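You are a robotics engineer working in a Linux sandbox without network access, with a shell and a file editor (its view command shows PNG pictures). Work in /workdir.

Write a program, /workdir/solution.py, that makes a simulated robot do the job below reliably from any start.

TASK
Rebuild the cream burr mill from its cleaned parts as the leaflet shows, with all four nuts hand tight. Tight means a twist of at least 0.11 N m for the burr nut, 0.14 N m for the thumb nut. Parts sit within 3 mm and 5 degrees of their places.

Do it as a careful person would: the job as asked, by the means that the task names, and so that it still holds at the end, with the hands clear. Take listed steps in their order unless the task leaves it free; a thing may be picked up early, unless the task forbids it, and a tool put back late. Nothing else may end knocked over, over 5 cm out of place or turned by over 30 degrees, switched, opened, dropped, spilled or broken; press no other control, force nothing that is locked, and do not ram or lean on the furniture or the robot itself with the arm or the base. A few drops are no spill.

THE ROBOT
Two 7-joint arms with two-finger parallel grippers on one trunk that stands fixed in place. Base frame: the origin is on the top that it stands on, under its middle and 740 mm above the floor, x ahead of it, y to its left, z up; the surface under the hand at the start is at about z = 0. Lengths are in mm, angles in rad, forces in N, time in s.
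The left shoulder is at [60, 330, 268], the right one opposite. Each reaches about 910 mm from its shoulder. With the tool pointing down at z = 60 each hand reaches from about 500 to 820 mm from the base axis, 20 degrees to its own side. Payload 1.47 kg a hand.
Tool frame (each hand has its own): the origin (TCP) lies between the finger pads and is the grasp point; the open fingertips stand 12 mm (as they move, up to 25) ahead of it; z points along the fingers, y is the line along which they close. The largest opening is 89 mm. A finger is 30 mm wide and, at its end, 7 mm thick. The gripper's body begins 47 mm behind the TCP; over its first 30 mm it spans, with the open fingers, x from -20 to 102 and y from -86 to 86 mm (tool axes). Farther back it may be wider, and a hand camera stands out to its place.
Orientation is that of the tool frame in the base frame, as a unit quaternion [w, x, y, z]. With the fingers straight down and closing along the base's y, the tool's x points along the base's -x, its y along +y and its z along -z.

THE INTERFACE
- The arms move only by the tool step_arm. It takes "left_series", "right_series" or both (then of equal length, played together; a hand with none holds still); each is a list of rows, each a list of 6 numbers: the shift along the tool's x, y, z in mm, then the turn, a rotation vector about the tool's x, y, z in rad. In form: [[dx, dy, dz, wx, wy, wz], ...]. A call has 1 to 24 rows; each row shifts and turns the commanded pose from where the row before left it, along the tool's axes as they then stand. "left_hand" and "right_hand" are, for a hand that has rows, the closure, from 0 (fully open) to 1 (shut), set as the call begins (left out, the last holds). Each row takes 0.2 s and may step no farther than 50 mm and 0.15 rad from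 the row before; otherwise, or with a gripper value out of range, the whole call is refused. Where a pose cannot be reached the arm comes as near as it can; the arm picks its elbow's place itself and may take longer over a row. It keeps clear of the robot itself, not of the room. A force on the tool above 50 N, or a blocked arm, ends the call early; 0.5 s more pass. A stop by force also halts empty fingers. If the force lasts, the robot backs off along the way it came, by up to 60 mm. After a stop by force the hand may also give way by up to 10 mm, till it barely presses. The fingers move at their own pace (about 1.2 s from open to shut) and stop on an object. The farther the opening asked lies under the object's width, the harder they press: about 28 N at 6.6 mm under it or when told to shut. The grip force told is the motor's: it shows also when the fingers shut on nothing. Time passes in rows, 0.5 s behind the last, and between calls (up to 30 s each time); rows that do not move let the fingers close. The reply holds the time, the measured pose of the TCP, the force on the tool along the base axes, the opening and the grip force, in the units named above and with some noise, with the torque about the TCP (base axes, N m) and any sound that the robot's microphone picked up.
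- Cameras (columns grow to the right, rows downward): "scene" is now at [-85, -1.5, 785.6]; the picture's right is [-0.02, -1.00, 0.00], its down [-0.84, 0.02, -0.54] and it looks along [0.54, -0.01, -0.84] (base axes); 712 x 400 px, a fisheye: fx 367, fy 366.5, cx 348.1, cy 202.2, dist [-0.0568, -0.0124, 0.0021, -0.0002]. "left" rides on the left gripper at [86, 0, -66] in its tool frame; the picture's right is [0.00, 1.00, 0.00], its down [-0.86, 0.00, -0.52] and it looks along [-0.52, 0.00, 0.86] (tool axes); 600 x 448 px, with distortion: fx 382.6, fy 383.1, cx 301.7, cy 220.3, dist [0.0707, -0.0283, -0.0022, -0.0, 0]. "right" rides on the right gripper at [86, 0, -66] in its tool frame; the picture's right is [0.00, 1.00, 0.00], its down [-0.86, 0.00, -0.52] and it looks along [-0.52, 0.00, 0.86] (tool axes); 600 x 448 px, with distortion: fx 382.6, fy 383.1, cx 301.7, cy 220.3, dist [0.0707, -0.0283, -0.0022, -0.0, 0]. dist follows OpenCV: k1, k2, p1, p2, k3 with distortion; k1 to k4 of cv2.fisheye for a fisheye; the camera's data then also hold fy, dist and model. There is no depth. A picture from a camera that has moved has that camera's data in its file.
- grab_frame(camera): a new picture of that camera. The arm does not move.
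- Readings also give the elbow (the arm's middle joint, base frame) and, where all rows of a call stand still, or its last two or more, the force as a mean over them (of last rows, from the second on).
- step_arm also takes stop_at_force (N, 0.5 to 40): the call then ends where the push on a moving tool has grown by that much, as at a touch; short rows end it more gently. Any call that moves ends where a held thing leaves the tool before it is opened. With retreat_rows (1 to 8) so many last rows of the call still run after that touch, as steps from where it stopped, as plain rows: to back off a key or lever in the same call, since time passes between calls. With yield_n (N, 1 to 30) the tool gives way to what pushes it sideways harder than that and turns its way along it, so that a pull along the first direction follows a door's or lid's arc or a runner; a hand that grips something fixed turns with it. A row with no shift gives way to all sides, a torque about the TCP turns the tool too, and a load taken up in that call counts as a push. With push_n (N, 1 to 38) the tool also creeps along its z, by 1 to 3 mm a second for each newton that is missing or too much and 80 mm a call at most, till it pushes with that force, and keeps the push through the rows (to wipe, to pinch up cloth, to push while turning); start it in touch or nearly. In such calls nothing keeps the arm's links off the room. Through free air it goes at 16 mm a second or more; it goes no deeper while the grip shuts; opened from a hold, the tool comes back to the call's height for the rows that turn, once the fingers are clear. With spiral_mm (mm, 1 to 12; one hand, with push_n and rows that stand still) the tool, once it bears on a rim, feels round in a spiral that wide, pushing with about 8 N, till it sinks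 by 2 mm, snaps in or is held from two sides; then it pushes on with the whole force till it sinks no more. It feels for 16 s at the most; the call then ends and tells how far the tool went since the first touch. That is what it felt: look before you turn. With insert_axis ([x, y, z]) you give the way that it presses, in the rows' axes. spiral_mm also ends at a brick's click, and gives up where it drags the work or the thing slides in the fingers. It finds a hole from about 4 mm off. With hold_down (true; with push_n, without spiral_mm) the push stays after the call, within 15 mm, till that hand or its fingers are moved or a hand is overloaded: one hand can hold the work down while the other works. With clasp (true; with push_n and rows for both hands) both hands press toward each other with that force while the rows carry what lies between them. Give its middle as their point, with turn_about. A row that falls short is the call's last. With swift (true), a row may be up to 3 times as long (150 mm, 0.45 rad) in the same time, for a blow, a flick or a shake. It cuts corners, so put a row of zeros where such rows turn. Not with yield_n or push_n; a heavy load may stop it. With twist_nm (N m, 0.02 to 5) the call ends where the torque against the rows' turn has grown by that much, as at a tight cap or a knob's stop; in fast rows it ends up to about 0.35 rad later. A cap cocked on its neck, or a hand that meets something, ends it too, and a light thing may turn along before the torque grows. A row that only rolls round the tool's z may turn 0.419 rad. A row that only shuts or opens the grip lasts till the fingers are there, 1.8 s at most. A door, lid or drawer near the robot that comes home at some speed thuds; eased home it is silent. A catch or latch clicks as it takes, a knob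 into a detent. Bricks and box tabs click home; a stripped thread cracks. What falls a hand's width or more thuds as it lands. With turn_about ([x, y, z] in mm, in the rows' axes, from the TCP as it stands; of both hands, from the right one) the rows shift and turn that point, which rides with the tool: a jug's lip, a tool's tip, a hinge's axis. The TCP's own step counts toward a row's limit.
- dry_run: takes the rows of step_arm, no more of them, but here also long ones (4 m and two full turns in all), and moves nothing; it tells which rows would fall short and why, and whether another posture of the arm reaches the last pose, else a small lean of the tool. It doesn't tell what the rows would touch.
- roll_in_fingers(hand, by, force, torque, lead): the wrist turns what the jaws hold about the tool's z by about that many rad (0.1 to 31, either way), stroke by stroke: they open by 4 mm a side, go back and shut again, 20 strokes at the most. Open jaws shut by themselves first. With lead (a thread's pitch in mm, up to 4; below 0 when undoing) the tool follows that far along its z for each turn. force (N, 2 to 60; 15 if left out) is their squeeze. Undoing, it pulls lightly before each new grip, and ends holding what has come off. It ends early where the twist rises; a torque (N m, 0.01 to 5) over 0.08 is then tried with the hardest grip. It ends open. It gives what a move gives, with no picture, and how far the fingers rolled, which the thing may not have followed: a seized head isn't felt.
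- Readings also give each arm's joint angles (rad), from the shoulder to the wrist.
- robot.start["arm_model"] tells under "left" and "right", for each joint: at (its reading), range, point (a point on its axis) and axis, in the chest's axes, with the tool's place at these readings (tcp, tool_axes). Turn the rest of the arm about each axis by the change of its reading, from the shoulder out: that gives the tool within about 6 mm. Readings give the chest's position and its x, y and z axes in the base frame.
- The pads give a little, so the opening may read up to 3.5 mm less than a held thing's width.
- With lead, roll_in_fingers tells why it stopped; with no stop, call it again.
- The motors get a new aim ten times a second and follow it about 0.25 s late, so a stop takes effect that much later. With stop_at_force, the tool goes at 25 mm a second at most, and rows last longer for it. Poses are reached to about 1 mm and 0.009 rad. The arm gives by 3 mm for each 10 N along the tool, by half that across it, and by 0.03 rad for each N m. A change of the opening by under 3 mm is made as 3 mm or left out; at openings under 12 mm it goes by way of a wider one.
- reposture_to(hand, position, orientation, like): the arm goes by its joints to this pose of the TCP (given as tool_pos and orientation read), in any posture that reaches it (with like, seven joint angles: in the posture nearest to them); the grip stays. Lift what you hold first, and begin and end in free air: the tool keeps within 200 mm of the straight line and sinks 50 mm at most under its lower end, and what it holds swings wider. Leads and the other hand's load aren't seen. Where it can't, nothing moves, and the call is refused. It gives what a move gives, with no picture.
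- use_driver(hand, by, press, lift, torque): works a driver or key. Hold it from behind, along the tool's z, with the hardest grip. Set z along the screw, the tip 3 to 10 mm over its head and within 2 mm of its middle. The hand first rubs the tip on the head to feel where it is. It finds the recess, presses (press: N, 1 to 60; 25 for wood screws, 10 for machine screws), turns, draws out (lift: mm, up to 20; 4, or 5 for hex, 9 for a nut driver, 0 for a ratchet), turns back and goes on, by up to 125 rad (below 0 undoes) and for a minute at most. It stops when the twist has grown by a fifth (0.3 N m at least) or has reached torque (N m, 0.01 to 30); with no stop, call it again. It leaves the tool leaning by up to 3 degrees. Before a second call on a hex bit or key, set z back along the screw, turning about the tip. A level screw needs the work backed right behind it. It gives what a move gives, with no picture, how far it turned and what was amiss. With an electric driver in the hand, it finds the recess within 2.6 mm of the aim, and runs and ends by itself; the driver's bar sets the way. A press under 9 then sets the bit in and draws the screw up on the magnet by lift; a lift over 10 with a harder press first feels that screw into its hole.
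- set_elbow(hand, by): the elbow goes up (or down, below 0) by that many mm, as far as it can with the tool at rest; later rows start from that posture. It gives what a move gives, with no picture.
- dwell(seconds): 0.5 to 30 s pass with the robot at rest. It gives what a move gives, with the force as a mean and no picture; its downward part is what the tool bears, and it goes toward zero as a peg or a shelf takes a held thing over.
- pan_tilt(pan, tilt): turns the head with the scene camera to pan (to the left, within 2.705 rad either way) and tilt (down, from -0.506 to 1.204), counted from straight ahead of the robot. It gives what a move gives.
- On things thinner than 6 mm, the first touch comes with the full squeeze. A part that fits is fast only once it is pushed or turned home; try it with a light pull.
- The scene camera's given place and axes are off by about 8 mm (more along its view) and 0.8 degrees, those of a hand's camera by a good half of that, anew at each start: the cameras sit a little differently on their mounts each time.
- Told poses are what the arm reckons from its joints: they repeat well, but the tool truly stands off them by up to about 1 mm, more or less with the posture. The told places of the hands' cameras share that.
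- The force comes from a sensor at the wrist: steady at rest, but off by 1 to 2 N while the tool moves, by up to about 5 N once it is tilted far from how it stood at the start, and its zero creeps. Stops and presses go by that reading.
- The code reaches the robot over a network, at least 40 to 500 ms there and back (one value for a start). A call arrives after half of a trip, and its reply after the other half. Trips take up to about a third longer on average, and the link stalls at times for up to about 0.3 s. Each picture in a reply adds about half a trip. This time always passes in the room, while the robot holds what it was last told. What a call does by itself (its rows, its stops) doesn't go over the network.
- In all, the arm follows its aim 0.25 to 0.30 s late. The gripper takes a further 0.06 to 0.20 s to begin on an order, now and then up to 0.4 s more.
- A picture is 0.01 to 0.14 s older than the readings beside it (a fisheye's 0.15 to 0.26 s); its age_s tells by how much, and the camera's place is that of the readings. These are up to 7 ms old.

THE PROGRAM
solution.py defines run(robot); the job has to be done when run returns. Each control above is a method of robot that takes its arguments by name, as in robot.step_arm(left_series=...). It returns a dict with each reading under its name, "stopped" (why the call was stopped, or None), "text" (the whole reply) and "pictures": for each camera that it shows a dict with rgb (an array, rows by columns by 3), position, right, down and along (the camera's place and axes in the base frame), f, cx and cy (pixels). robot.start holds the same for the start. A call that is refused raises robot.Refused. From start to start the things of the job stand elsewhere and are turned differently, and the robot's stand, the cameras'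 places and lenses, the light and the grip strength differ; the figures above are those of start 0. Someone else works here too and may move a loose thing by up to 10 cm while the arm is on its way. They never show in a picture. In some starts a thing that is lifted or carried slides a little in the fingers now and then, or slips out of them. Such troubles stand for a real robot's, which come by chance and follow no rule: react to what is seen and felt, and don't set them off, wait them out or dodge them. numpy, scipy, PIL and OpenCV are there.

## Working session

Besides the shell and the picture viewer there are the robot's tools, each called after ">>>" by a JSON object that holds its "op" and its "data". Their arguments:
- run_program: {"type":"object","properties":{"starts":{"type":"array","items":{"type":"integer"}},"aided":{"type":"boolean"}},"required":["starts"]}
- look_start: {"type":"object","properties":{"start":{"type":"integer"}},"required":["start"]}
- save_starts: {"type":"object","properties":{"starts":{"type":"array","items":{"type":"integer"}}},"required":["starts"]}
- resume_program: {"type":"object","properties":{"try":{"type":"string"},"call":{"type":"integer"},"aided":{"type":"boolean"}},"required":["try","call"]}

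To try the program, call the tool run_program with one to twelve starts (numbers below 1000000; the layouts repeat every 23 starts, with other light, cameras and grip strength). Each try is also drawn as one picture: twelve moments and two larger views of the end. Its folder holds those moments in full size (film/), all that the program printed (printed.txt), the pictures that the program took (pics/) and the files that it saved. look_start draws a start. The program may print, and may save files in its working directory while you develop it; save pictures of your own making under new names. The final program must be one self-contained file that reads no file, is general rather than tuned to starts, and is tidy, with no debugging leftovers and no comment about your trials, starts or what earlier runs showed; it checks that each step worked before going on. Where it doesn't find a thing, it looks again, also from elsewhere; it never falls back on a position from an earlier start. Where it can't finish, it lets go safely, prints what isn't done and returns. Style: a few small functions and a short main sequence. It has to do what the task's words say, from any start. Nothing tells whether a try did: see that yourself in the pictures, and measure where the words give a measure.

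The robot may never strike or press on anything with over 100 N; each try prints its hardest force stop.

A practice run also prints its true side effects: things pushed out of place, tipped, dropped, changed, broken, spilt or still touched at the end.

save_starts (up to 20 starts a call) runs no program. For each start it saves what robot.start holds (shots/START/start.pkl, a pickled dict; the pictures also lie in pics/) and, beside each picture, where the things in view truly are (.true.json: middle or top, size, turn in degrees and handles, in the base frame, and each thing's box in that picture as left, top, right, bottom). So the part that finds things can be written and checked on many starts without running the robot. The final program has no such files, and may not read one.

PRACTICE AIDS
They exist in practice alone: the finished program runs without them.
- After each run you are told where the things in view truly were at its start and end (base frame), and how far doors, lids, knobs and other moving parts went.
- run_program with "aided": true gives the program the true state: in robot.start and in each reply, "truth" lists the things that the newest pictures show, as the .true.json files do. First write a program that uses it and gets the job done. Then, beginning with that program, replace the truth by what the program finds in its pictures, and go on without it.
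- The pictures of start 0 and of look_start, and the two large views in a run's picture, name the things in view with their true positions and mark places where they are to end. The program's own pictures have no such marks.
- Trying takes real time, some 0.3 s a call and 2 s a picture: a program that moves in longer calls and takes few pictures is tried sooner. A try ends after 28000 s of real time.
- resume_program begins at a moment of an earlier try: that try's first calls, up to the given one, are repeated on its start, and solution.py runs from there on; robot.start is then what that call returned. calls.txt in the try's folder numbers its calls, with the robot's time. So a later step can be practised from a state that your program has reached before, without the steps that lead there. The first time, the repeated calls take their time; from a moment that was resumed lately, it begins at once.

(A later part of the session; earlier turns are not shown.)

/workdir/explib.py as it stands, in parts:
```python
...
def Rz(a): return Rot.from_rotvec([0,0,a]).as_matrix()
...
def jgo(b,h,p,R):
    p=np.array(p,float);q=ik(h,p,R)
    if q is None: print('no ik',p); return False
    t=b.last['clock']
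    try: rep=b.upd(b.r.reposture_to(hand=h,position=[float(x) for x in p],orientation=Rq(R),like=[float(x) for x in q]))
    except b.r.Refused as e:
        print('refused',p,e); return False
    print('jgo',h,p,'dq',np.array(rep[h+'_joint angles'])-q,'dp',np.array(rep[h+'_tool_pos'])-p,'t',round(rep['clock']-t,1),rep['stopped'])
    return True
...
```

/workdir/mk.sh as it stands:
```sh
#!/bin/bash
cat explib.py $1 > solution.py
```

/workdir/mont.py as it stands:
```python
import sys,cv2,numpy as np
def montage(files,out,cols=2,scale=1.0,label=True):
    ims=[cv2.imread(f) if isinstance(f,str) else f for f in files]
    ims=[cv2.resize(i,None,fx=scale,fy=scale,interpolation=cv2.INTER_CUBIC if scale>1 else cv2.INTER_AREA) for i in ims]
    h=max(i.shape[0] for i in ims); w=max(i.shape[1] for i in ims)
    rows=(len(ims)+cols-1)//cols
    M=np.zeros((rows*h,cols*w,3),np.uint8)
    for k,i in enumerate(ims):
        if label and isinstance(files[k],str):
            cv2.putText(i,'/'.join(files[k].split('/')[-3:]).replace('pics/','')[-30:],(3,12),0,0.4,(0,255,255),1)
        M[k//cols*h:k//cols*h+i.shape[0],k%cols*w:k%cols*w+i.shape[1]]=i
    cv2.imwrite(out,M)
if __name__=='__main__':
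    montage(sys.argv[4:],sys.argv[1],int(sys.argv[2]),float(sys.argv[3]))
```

View /workdir/v/a.png

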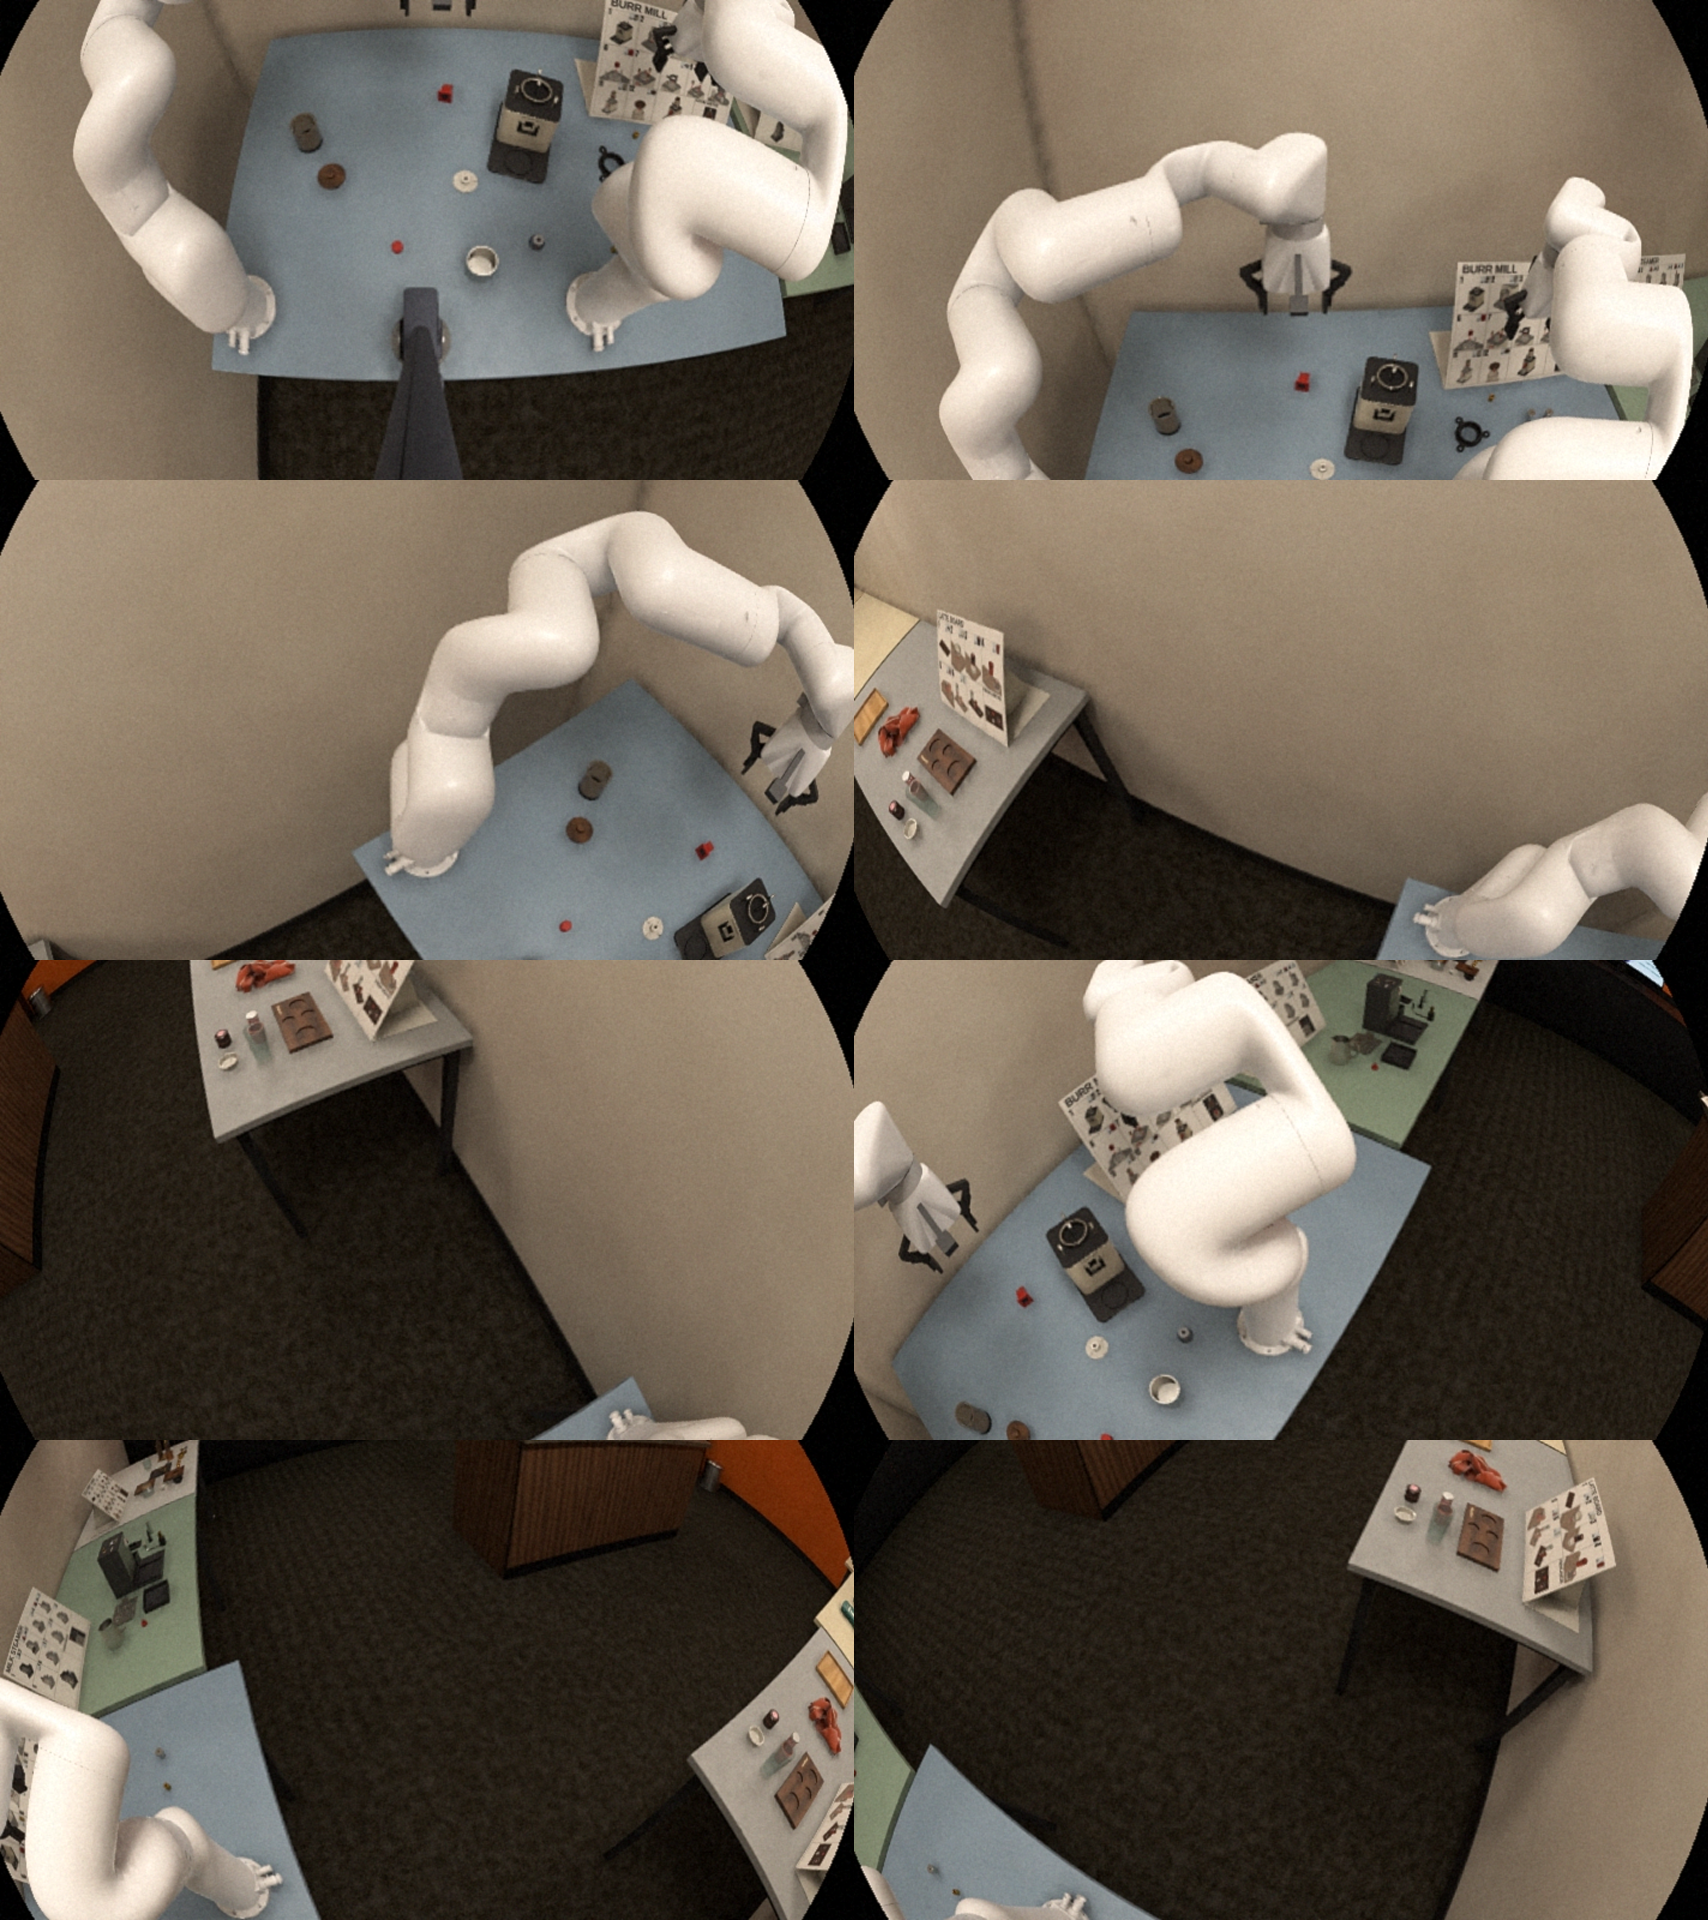

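View /workdir/v/b.png

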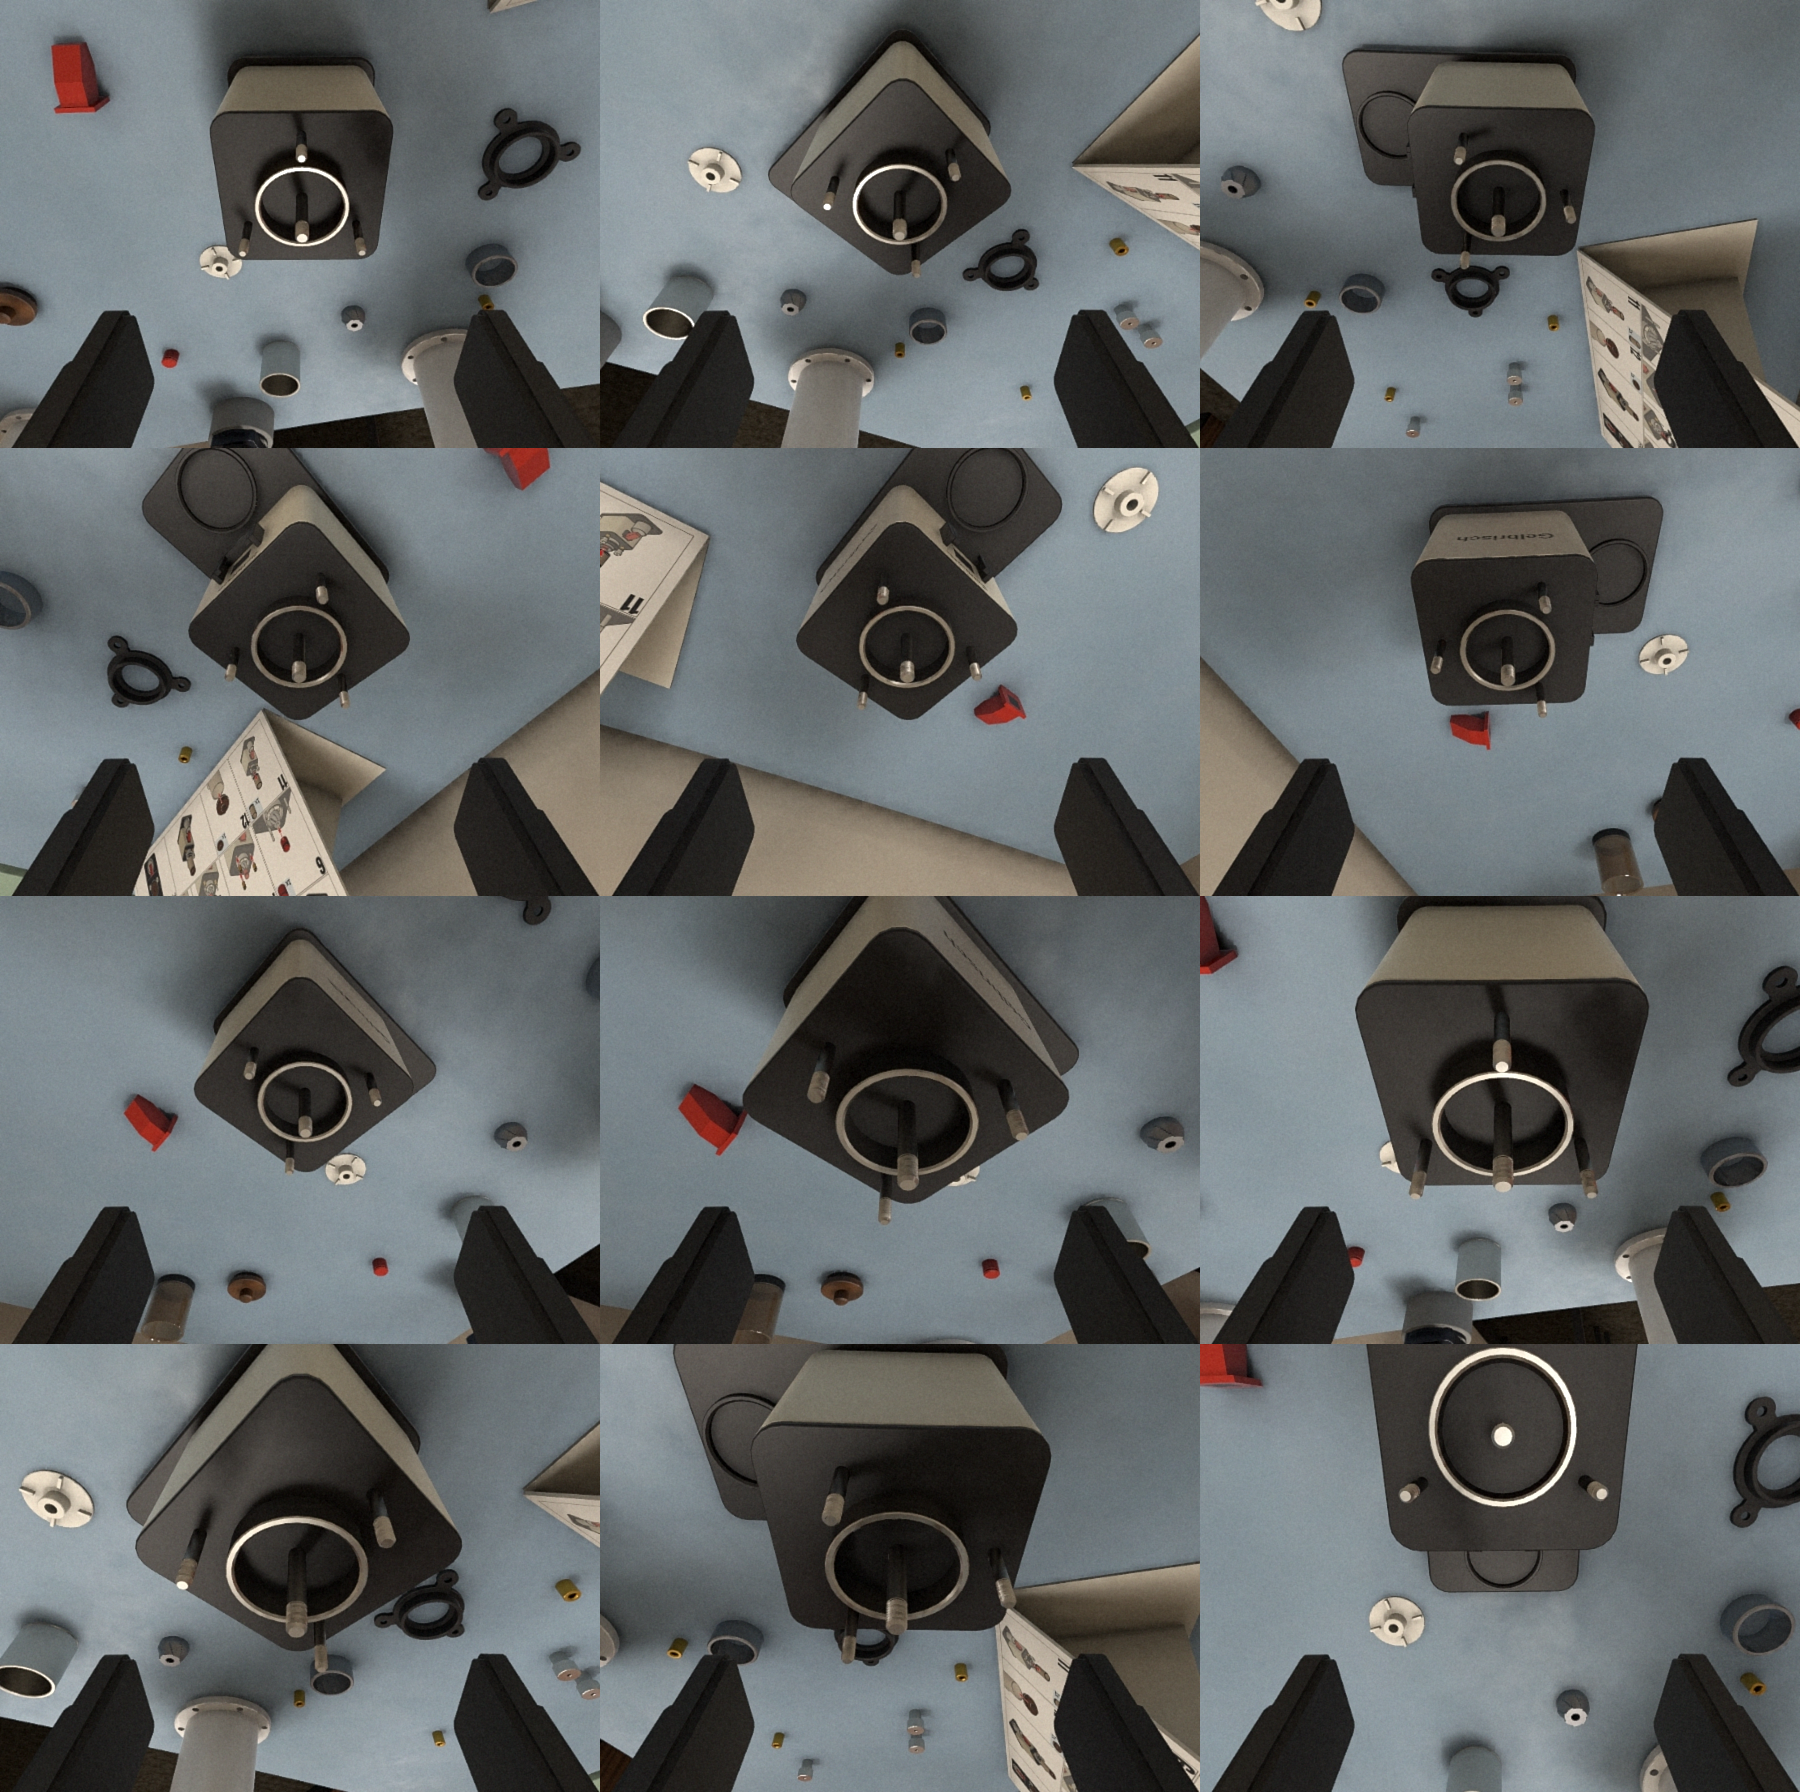

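View /workdir/v/c.png

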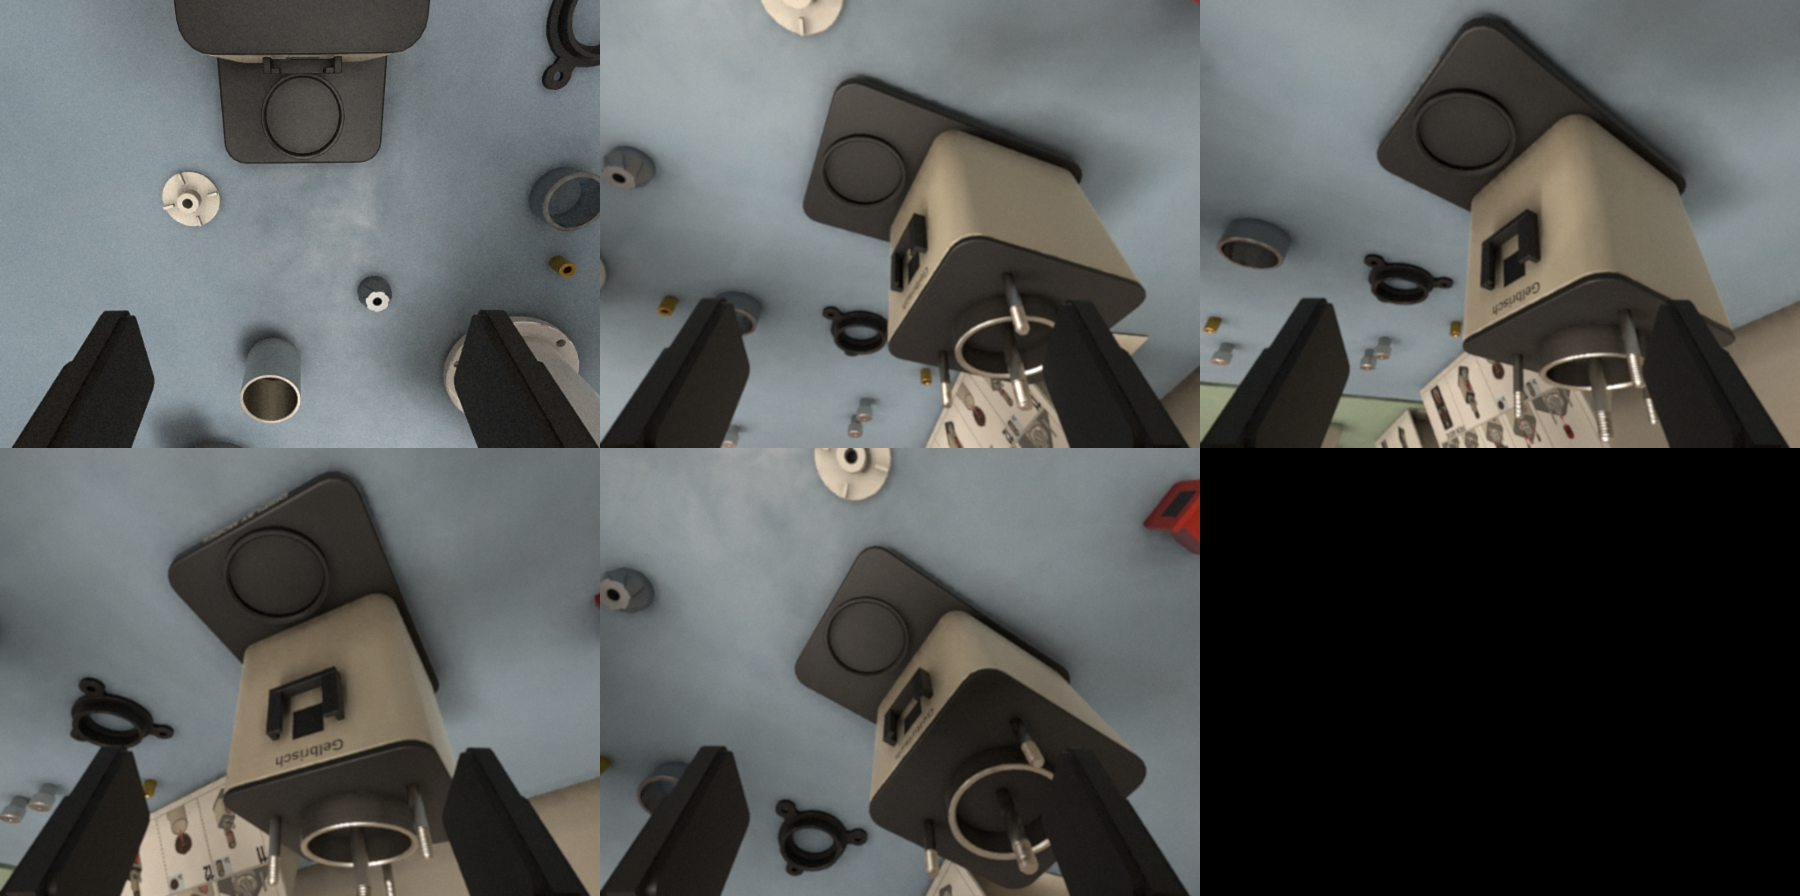

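View /workdir/v/d.png

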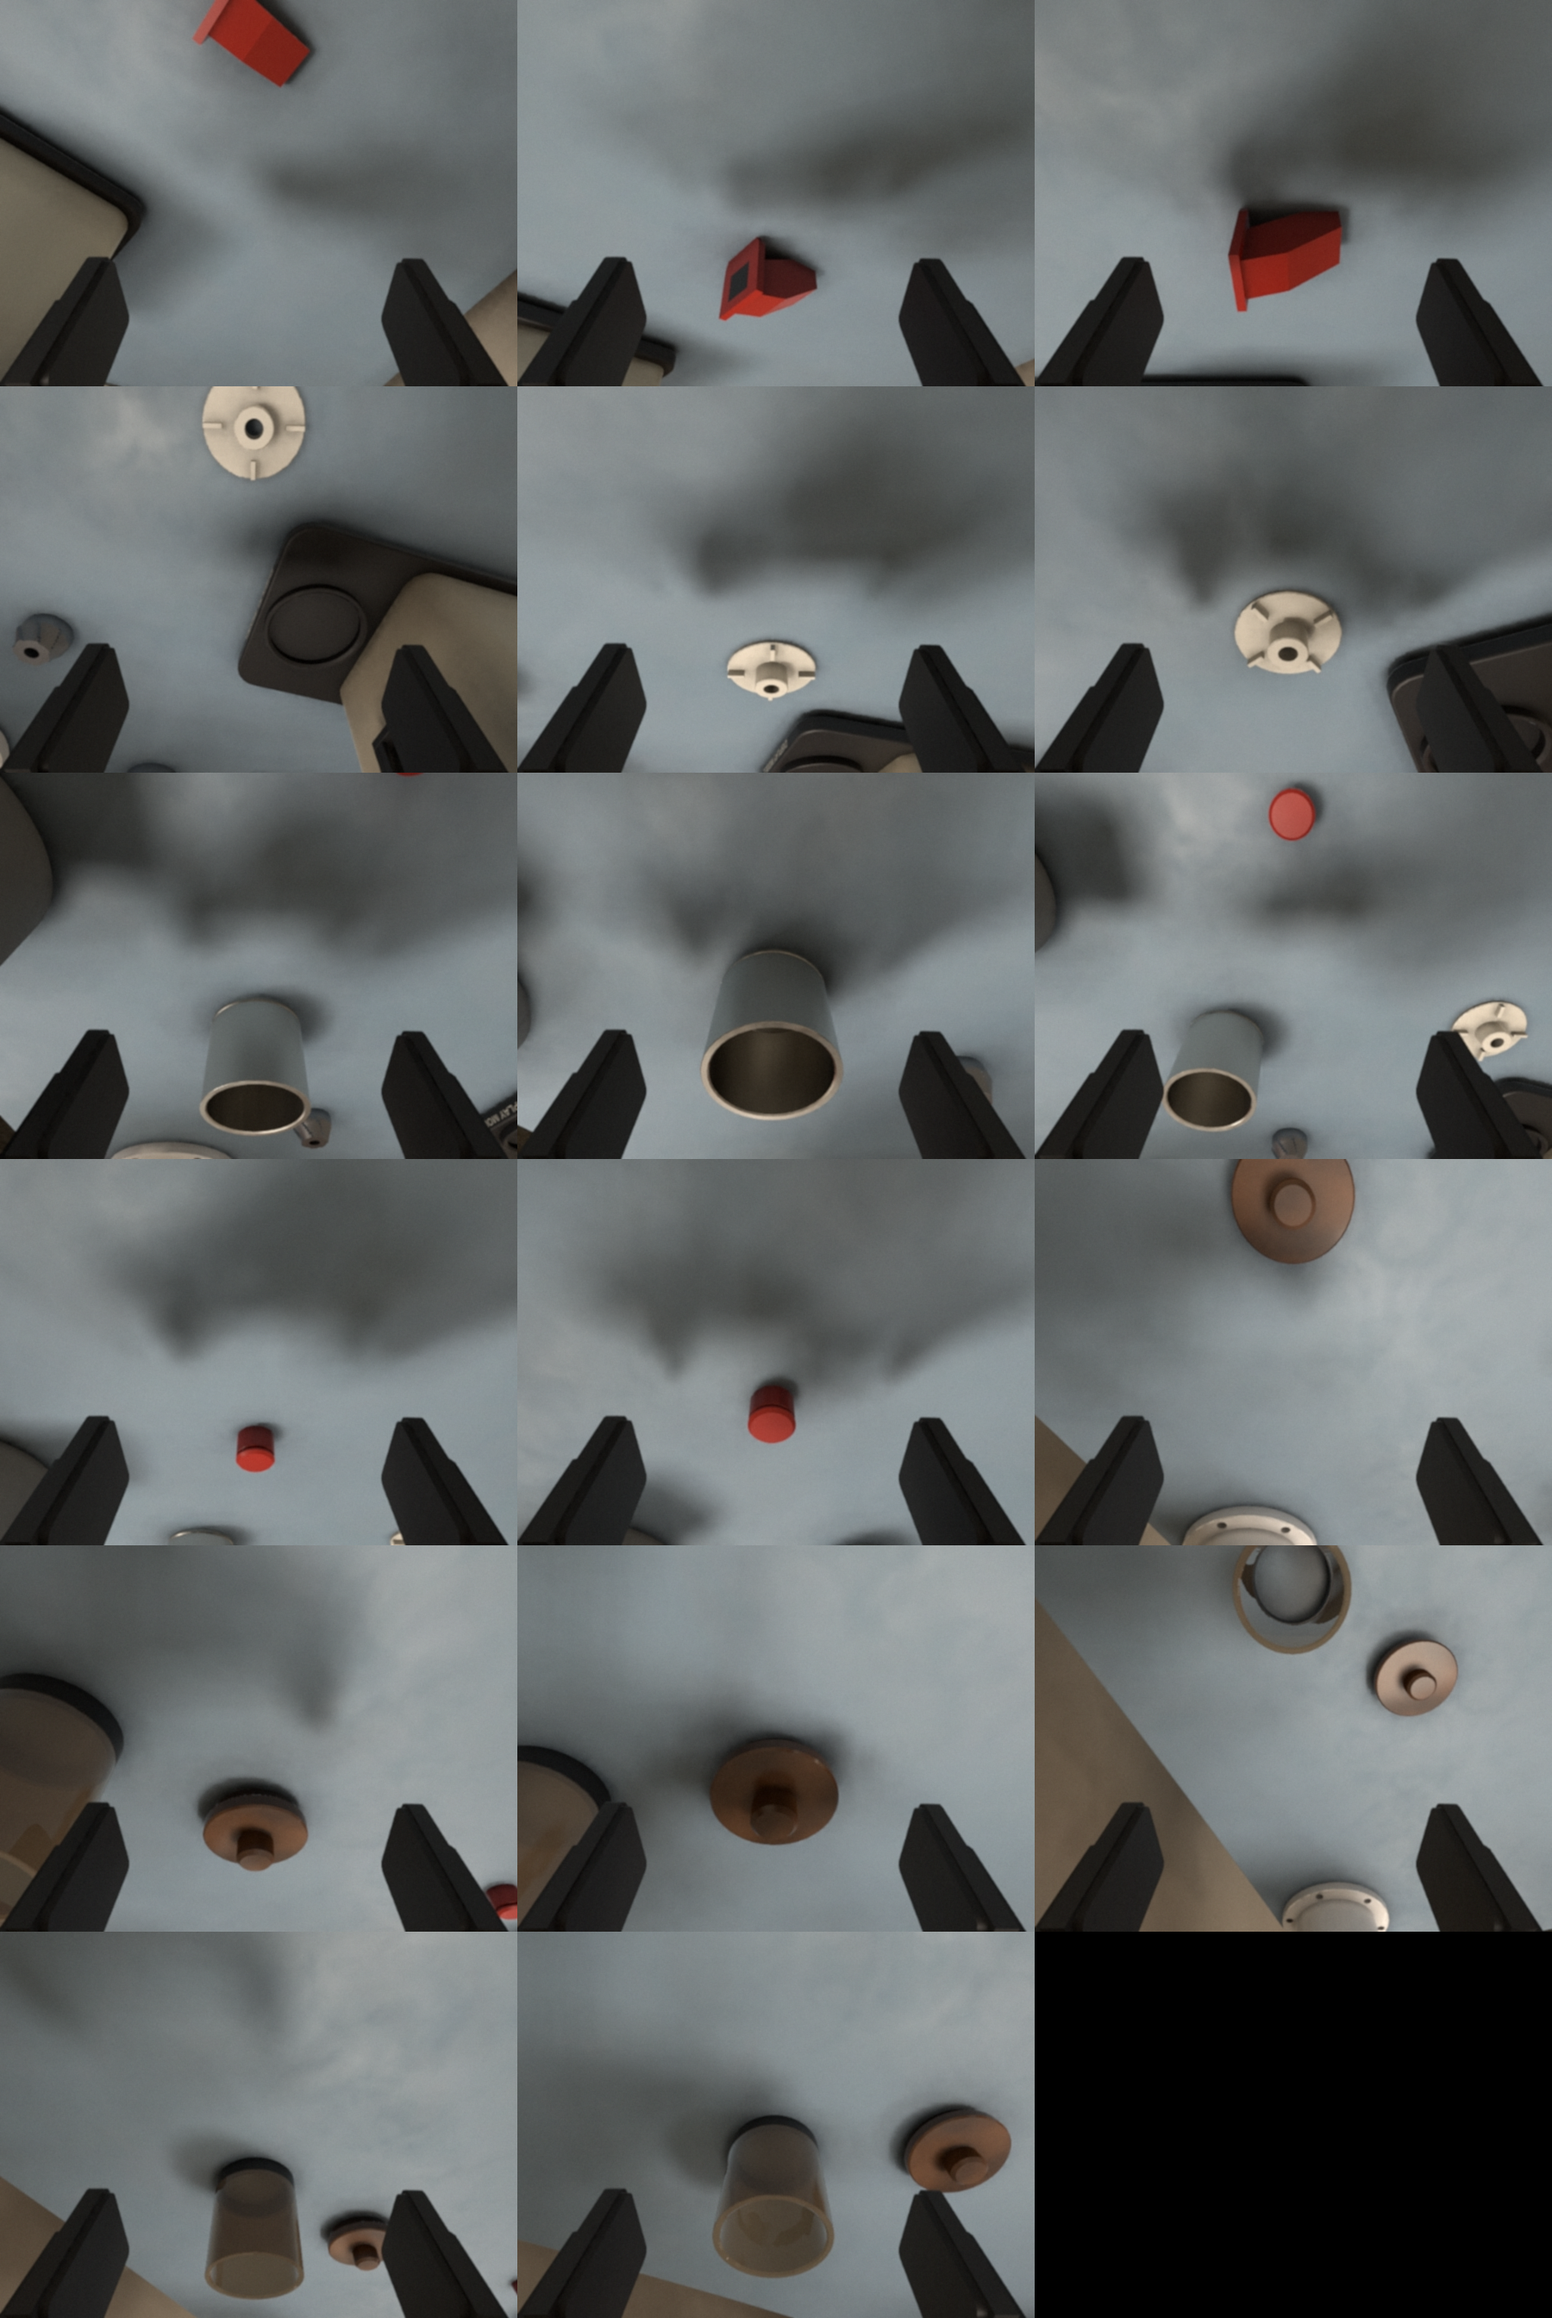

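```bash
cd /workdir
cat > geo.py <<'E'
import numpy as np,cv2,pickle
from explib import *
from scipy.optimize import least_squares
from scipy.ndimage import map_coordinates
def camRT(pic,he=None):
    R=np.array([pic['right'],pic['down'],pic['along']]).T
    U,_,V=np.linalg.svd(R);R=U@V;t=np.array(pic['position'],float)
    if he is not None: t=t+R@he[:3];R=R@Rot.from_rotvec(he[3:6]).as_matrix()
    return R,t
def proj(pic,P,he=None):
    R,t=camRT(pic,he);c=(np.asarray(P,float)-t)@R
    x,y=c[...,0]/c[...,2],c[...,1]/c[...,2];d=pic['dist']
    if pic['model']=='fisheye':
        r=np.hypot(c[...,0],c[...,1])+1e-9;th=np.arctan2(r,c[...,2]);t2=th*th
        s=th*(1+t2*(d[0]+t2*(d[1]+t2*(d[2]+t2*d[3]))))/r;x,y=c[...,0]*s,c[...,1]*s
    else:
        r2=x*x+y*y;s=1+r2*(d[0]+r2*(d[1]+r2*d[4]))
        x,y=x*s+2*d[2]*x*y+d[3]*(r2+2*x*x),y*s+d[2]*(r2+2*y*y)+2*d[3]*x*y
    return np.stack([x*pic['f']+pic['cx'],y*pic['fy']+pic['cy']],-1)
def ray(pic,uv,he=None):
    K=np.array([[pic['f'],0,pic['cx']],[0,pic['fy'],pic['cy']],[0,0,1]]);uv=np.asarray(uv,float).reshape(-1,1,2)
    n=(cv2.fisheye.undistortPoints(uv,K,np.array(pic['dist'])) if pic['model']=='fisheye' else cv2.undistortPoints(uv,K,np.array(pic['dist']))).reshape(-1,2)
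    R,t=camRT(pic,he);d=np.c_[n,np.ones(len(n))]@R.T
    return t,d/np.linalg.norm(d,axis=1,keepdims=True)
def tri(obs,he=None):
    A=np.zeros((3,3));b=np.zeros(3)
    for pic,uv in obs:
        t,d=ray(pic,uv,he);M=np.eye(3)-np.outer(d[0],d[0]);A+=M;b+=M@t
    return np.linalg.solve(A,b)
def plane(pic,o,ex,ey,nx,ny,s,he=None):
    """picture resampled on the plane o+ex*u+ey*v; s mm per px; v grows upward"""
    u=(np.arange(nx)-nx/2)*s;v=-(np.arange(ny)-ny/2)*s
    P=np.array(o,float)+u[None,:,None]*np.array(ex)+v[:,None,None]*np.array(ey)
    uv=proj(pic,P,he).astype(np.float32)
    return cv2.remap(pic['rgb'][...,::-1].copy(),uv[...,0],uv[...,1],cv2.INTER_CUBIC)
def grid(im,s,step=10,gamma=1.0):
    im=(255*(im/255.)**gamma).astype(np.uint8);ny,nx=im.shape[:2]
    o=im.copy()
    for k in range(-30,31):
        x=int(round(nx/2+k*step/s));y=int(round(ny/2-k*step/s))
        cv2.line(o,(x,0),(x,ny),(0,255,0) if k else (0,255,255),1);cv2.line(o,(0,y),(nx,y),(0,255,0) if k else (0,255,255),1)
    im=cv2.addWeighted(im,0.8,o,0.2,0)
    for k in range(-30,31):
        x=int(round(nx/2+k*step/s));y=int(round(ny/2-k*step/s))
        cv2.putText(im,str(k*step),(x+1,10),0,0.35,(0,255,255),1);cv2.putText(im,str(k*step),(1,y-1),0,0.35,(0,255,255),1)
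    return im
def circ(r,z,n=72,c=(0,0)):
    a=np.arange(n)*2*np.pi/n
    return np.c_[c[0]+r*np.cos(a),c[1]+r*np.sin(a),np.full(n,z)]
def rrect(hx,y0,y1,r,z,n=12,m=6):
    out=[];cs=[(hx-r,y1-r),(-hx+r,y1-r),(-hx+r,y0+r),(hx-r,y0+r)]
    for k in range(4):
        a=k*np.pi/2+np.linspace(0,np.pi/2,m);arc=np.array(cs[k])+r*np.c_[np.cos(a),np.sin(a)]
        nx=np.array(cs[(k+1)%4])+r*np.array([np.cos(a[-1]),np.sin(a[-1])])
        out+=[arc,arc[-1]+np.linspace(0,1,n+2)[1:-1,None]*(nx-arc[-1])]
    p=np.vstack(out);return np.c_[p,np.full(len(p),z)]
def normals(uv):
    t=np.roll(uv,-1,0)-np.roll(uv,1,0);t/=np.linalg.norm(t,axis=1,keepdims=True)+1e-9
    return np.c_[t[:,1],-t[:,0]]
def search(img,uv,n,rng,pol=0):
    s=np.arange(-rng-1,rng+1.01,0.25);p=uv[:,None]+s[None,:,None]*n[:,None]
    v=cv2.remap(img,p[...,0].astype(np.float32),p[...,1].astype(np.float32),cv2.INTER_CUBIC)
    g=(v[:,4:]-v[:,:-4]);s=s[2:-2]
    m=np.linalg.norm(g,axis=2) if pol==0 else np.maximum(0,pol*g.sum(2))/1.73
    k=np.clip(m.argmax(1),1,m.shape[1]-2);i=np.arange(len(k))
    a,b,c=m[i,k-1],m[i,k],m[i,k+1];ok=(b>=a)&(b>=c)&(uv[:,0]>4)&(uv[:,1]>4)&(uv[:,0]<img.shape[1]-5)&(uv[:,1]<img.shape[0]-5)
    return s[k]+0.25*np.clip(0.5*(a-c)/(a-2*b+c-1e-6),-1,1),b*ok
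def smooth(pic,s=0.8): return cv2.GaussianBlur(pic['rgb'].astype(np.float32),(0,0),s)
def draw(pic,curves,he=None,sc=2,gamma=0.7,crop=True,pad=15):
    im=cv2.resize(pic['rgb'][...,::-1],None,fx=sc,fy=sc,interpolation=cv2.INTER_CUBIC);im=(255*(im/255.)**gamma).astype(np.uint8)
    al=[]
    for c in curves:
        uv=(proj(pic,c,he)+0.5)*sc-0.5;al.append(uv)
        for p in uv:
            if abs(p).max()<5000: cv2.circle(im,(int(p[0]*8),int(p[1]*8)),6,(0,255,0),-1,cv2.LINE_AA,3)
    if crop:
        al=np.vstack(al);lo=np.maximum(0,al.min(0)-pad*sc).astype(int);hi=(al.max(0)+pad*sc).astype(int)
        im=im[lo[1]:hi[1],lo[0]:hi[0]]
    return np.ascontiguousarray(im)
E
cat > m1.py <<'E'
from geo import *
from mont import montage
P=pickle.load(open('runs/005_start2/pics.pkl','rb'))
M=[p[1] for p in P if p[0]=='milltop']
# shaft tip, ring centre
o=lambda k,x,y:(M[k],(x-600*(k%3),y-448*(k//3)))
Rm=Rz(np.radians(-106));c=np.array([416,-218,0])
f=lambda L:print(Rm.T@(tri(L)-c))
f([o(0,302,238),o(1,899,234),o(2,1498,231),o(3,299,677),o(4,907,677),o(5,1507,680)])
f([o(0,302,205),o(1,899,203),o(2,1498,200),o(3,299,647),o(4,907,646),o(5,1507,649)])
f([o(0,302,158),o(1,956,178),o(2,1570,220),o(3,346,704),o(4,862,705),o(5,1436,669)])
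f([o(0,244,254),o(1,827,207),o(2,1460,161),o(3,322,599),o(4,975,676),o(5,1543,713)])
ims=[grid(plane(M[k],c+Rm@[0,35,z],Rm[:,0],Rm[:,1],560,560,0.25),0.25,10,0.6) for k,z in ((0,130),(3,130))]
montage(ims,'v/a.png',2,1)
E
python3 m1.py
```

```text
[ -1.14  31.7  170.85]
[ -1.14  31.71 136.56]
[ -1.23  75.17 157.53]
[-38.25   9.24 158.01]
```

View /workdir/v/a.png

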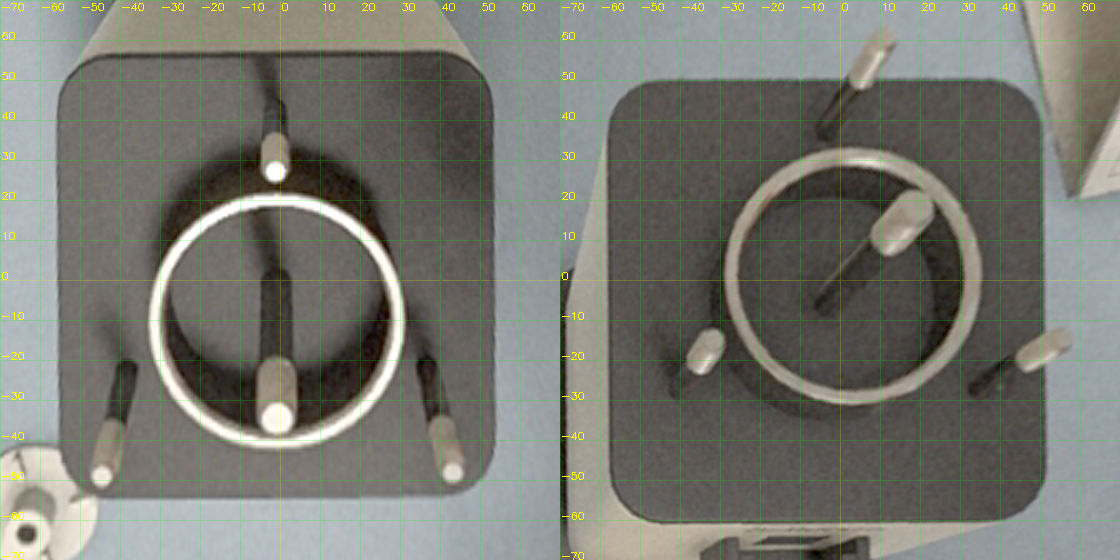

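```bash
cd /workdir; cat > m2.py <<'E'
from geo import *
from mont import montage
P=pickle.load(open('runs/005_start2/pics.pkl','rb'))
M=[p[1] for p in P if p[0]=='milltop']+[p[1] for p in P if p[0]=='millfront'][:1]
I=[smooth(m) for m in M]
names=['x','y','yaw','hx','y0','y1','cr','zt','ri','ro','zr']
g0=np.array([416+31.7*np.sin(np.radians(106)),-218+31.7*np.cos(np.radians(106))+1.1,np.radians(-106),56,-56,56,11,123,27.5,31,136.5])
def curves(g):
    C=[rrect(g[3],g[4],g[5],g[6],g[7]),circ(g[8],g[10]),circ(g[9],g[10])]
    return [c@Rz(g[2]).T+[g[0],g[1],0] for c in C]
x=np.r_[np.zeros(6),g0,np.zeros(3*len(M))]
def pr(x,k,c): return proj(M[k],c+x[17+3*k:20+3*k],x[:6])
for rng in (10,6,3,2,2):
    obs=[]
    for k in range(len(M)):
        for j,(c,pol) in enumerate(zip(curves(x[6:17]),(1,1,-1))):
            uv=pr(x,k,c);n=normals(uv)
            if ((uv-uv.mean(0))*n).sum()<0:n=-n
            s,w=search(I[k],uv,n,rng,pol);ok=w>8
            obs.append((k,j,ok,n[ok],(uv+s[:,None]*n)[ok]))
    def res(x):
        C=curves(x[6:17])
        return np.concatenate([((pr(x,k,C[j][ok])-t)*n).sum(1) for k,j,ok,n,t in obs]+[x[17:]*1.0,x[:3]*0.1,x[3:6]*20])
    r=least_squares(res,x,loss='soft_l1',f_scale=0.4,x_scale=np.r_[1,1,1,.005,.005,.005,1,1,.01,np.ones(len(x)-9)]);x=r.x
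    print(rng,np.median(abs(r.fun)),x[:3],np.degrees(x[3:6]),dict(zip(names,x[6:17].round(2).tolist())),np.degrees(x[8]))
print(x[17:].reshape(-1,3).T)
pickle.dump(x,open('ba2.pkl','wb'))
C=curves(x[6:17])
montage([draw(M[k],[c+x[17+3*k:20+3*k] for c in C],x[:6]) for k in (1,8)],'v/a.png',2,1)
E
python3 m2.py
```

```text
10 0.2985553195852914 [-0.72  0.01  0.96] [0.17 0.14 0.12] {'x': 446.6, 'y': -225.74, 'yaw': -1.84, 'hx': 56.16, 'y0': -56.2, 'y1': 58.2, 'cr': 14.87, 'zt': 123.22, 'ri': 27.32, 'ro': 30.21, 'zr': 139.76} -105.61306284309775
6 0.30141374748592187 [-0.68 -0.3   1.69] [0.16 0.13 0.16] {'x': 446.58, 'y': -225.74, 'yaw': -1.84, 'hx': 56.07, 'y0': -56.11, 'y1': 58.12, 'cr': 14.45, 'zt': 122.79, 'ri': 27.36, 'ro': 30.23, 'zr': 139.37} -105.666707921126
3 0.29365384307176357 [-0.69 -0.31  1.55] [0.14 0.13 0.15] {'x': 446.58, 'y': -225.74, 'yaw': -1.84, 'hx': 56.09, 'y0': -56.14, 'y1': 58.14, 'cr': 14.49, 'zt': 122.88, 'ri': 27.35, 'ro': 30.24, 'zr': 139.43} -105.6601144702701
2 0.2966106906796509 [-0.7  -0.38  1.61] [0.14 0.13 0.14] {'x': 446.58, 'y': -225.73, 'yaw': -1.84, 'hx': 56.09, 'y0': -56.14, 'y1': 58.14, 'cr': 14.5, 'zt': 122.83, 'ri': 27.35, 'ro': 30.24, 'zr': 139.37} -105.64122778718259
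2 0.2934857363420166 [-0.66 -0.37  1.59] [0.14 0.12 0.17] {'x': 446.58, 'y': -225.74, 'yaw': -1.84, 'hx': 56.09, 'y0': -56.14, 'y1': 58.14, 'cr': 14.51, 'zt': 122.85, 'ri': 27.35, 'ro': 30.25, 'zr': 139.38} -105.67380662450705
[[ 0.54  0.24  0.01 -0.07 -0.01  0.17  0.19  0.24 -0.05 -0.18 -0.2  -0.52 -0.37]
 [-0.06  0.26  0.2   0.21  0.22  0.03 -0.1   0.16  0.14 -0.14 -0.5  -0.23 -0.4 ]
 [ 0.16 -0.1  -0.71 -0.87 -0.47 -0.2  -0.    0.38  0.47  0.03 -0.08  0.53  0.45]]
```

View /workdir/v/a.png

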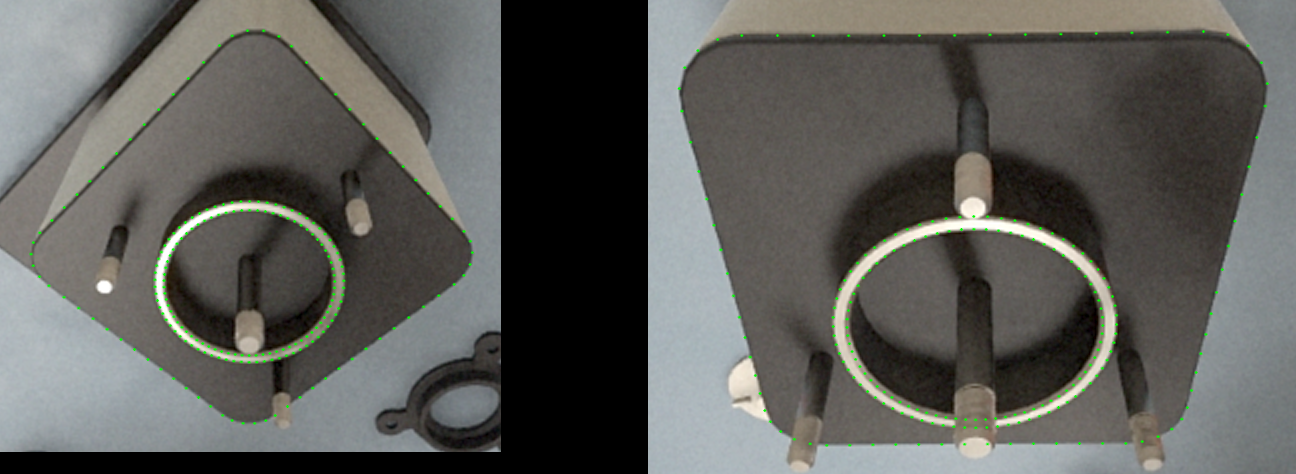

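```bash
cd /workdir; ls; ls runs
```

```text
ba2.pkl
e1.py
e2.py
explib.py
geo.py
kin0.py
lay.py
m1.py
m2.py
mk.sh
mont.py
pics
runs
shots
solution.py
start0
v
002_start1
004_start6
005_start2
```

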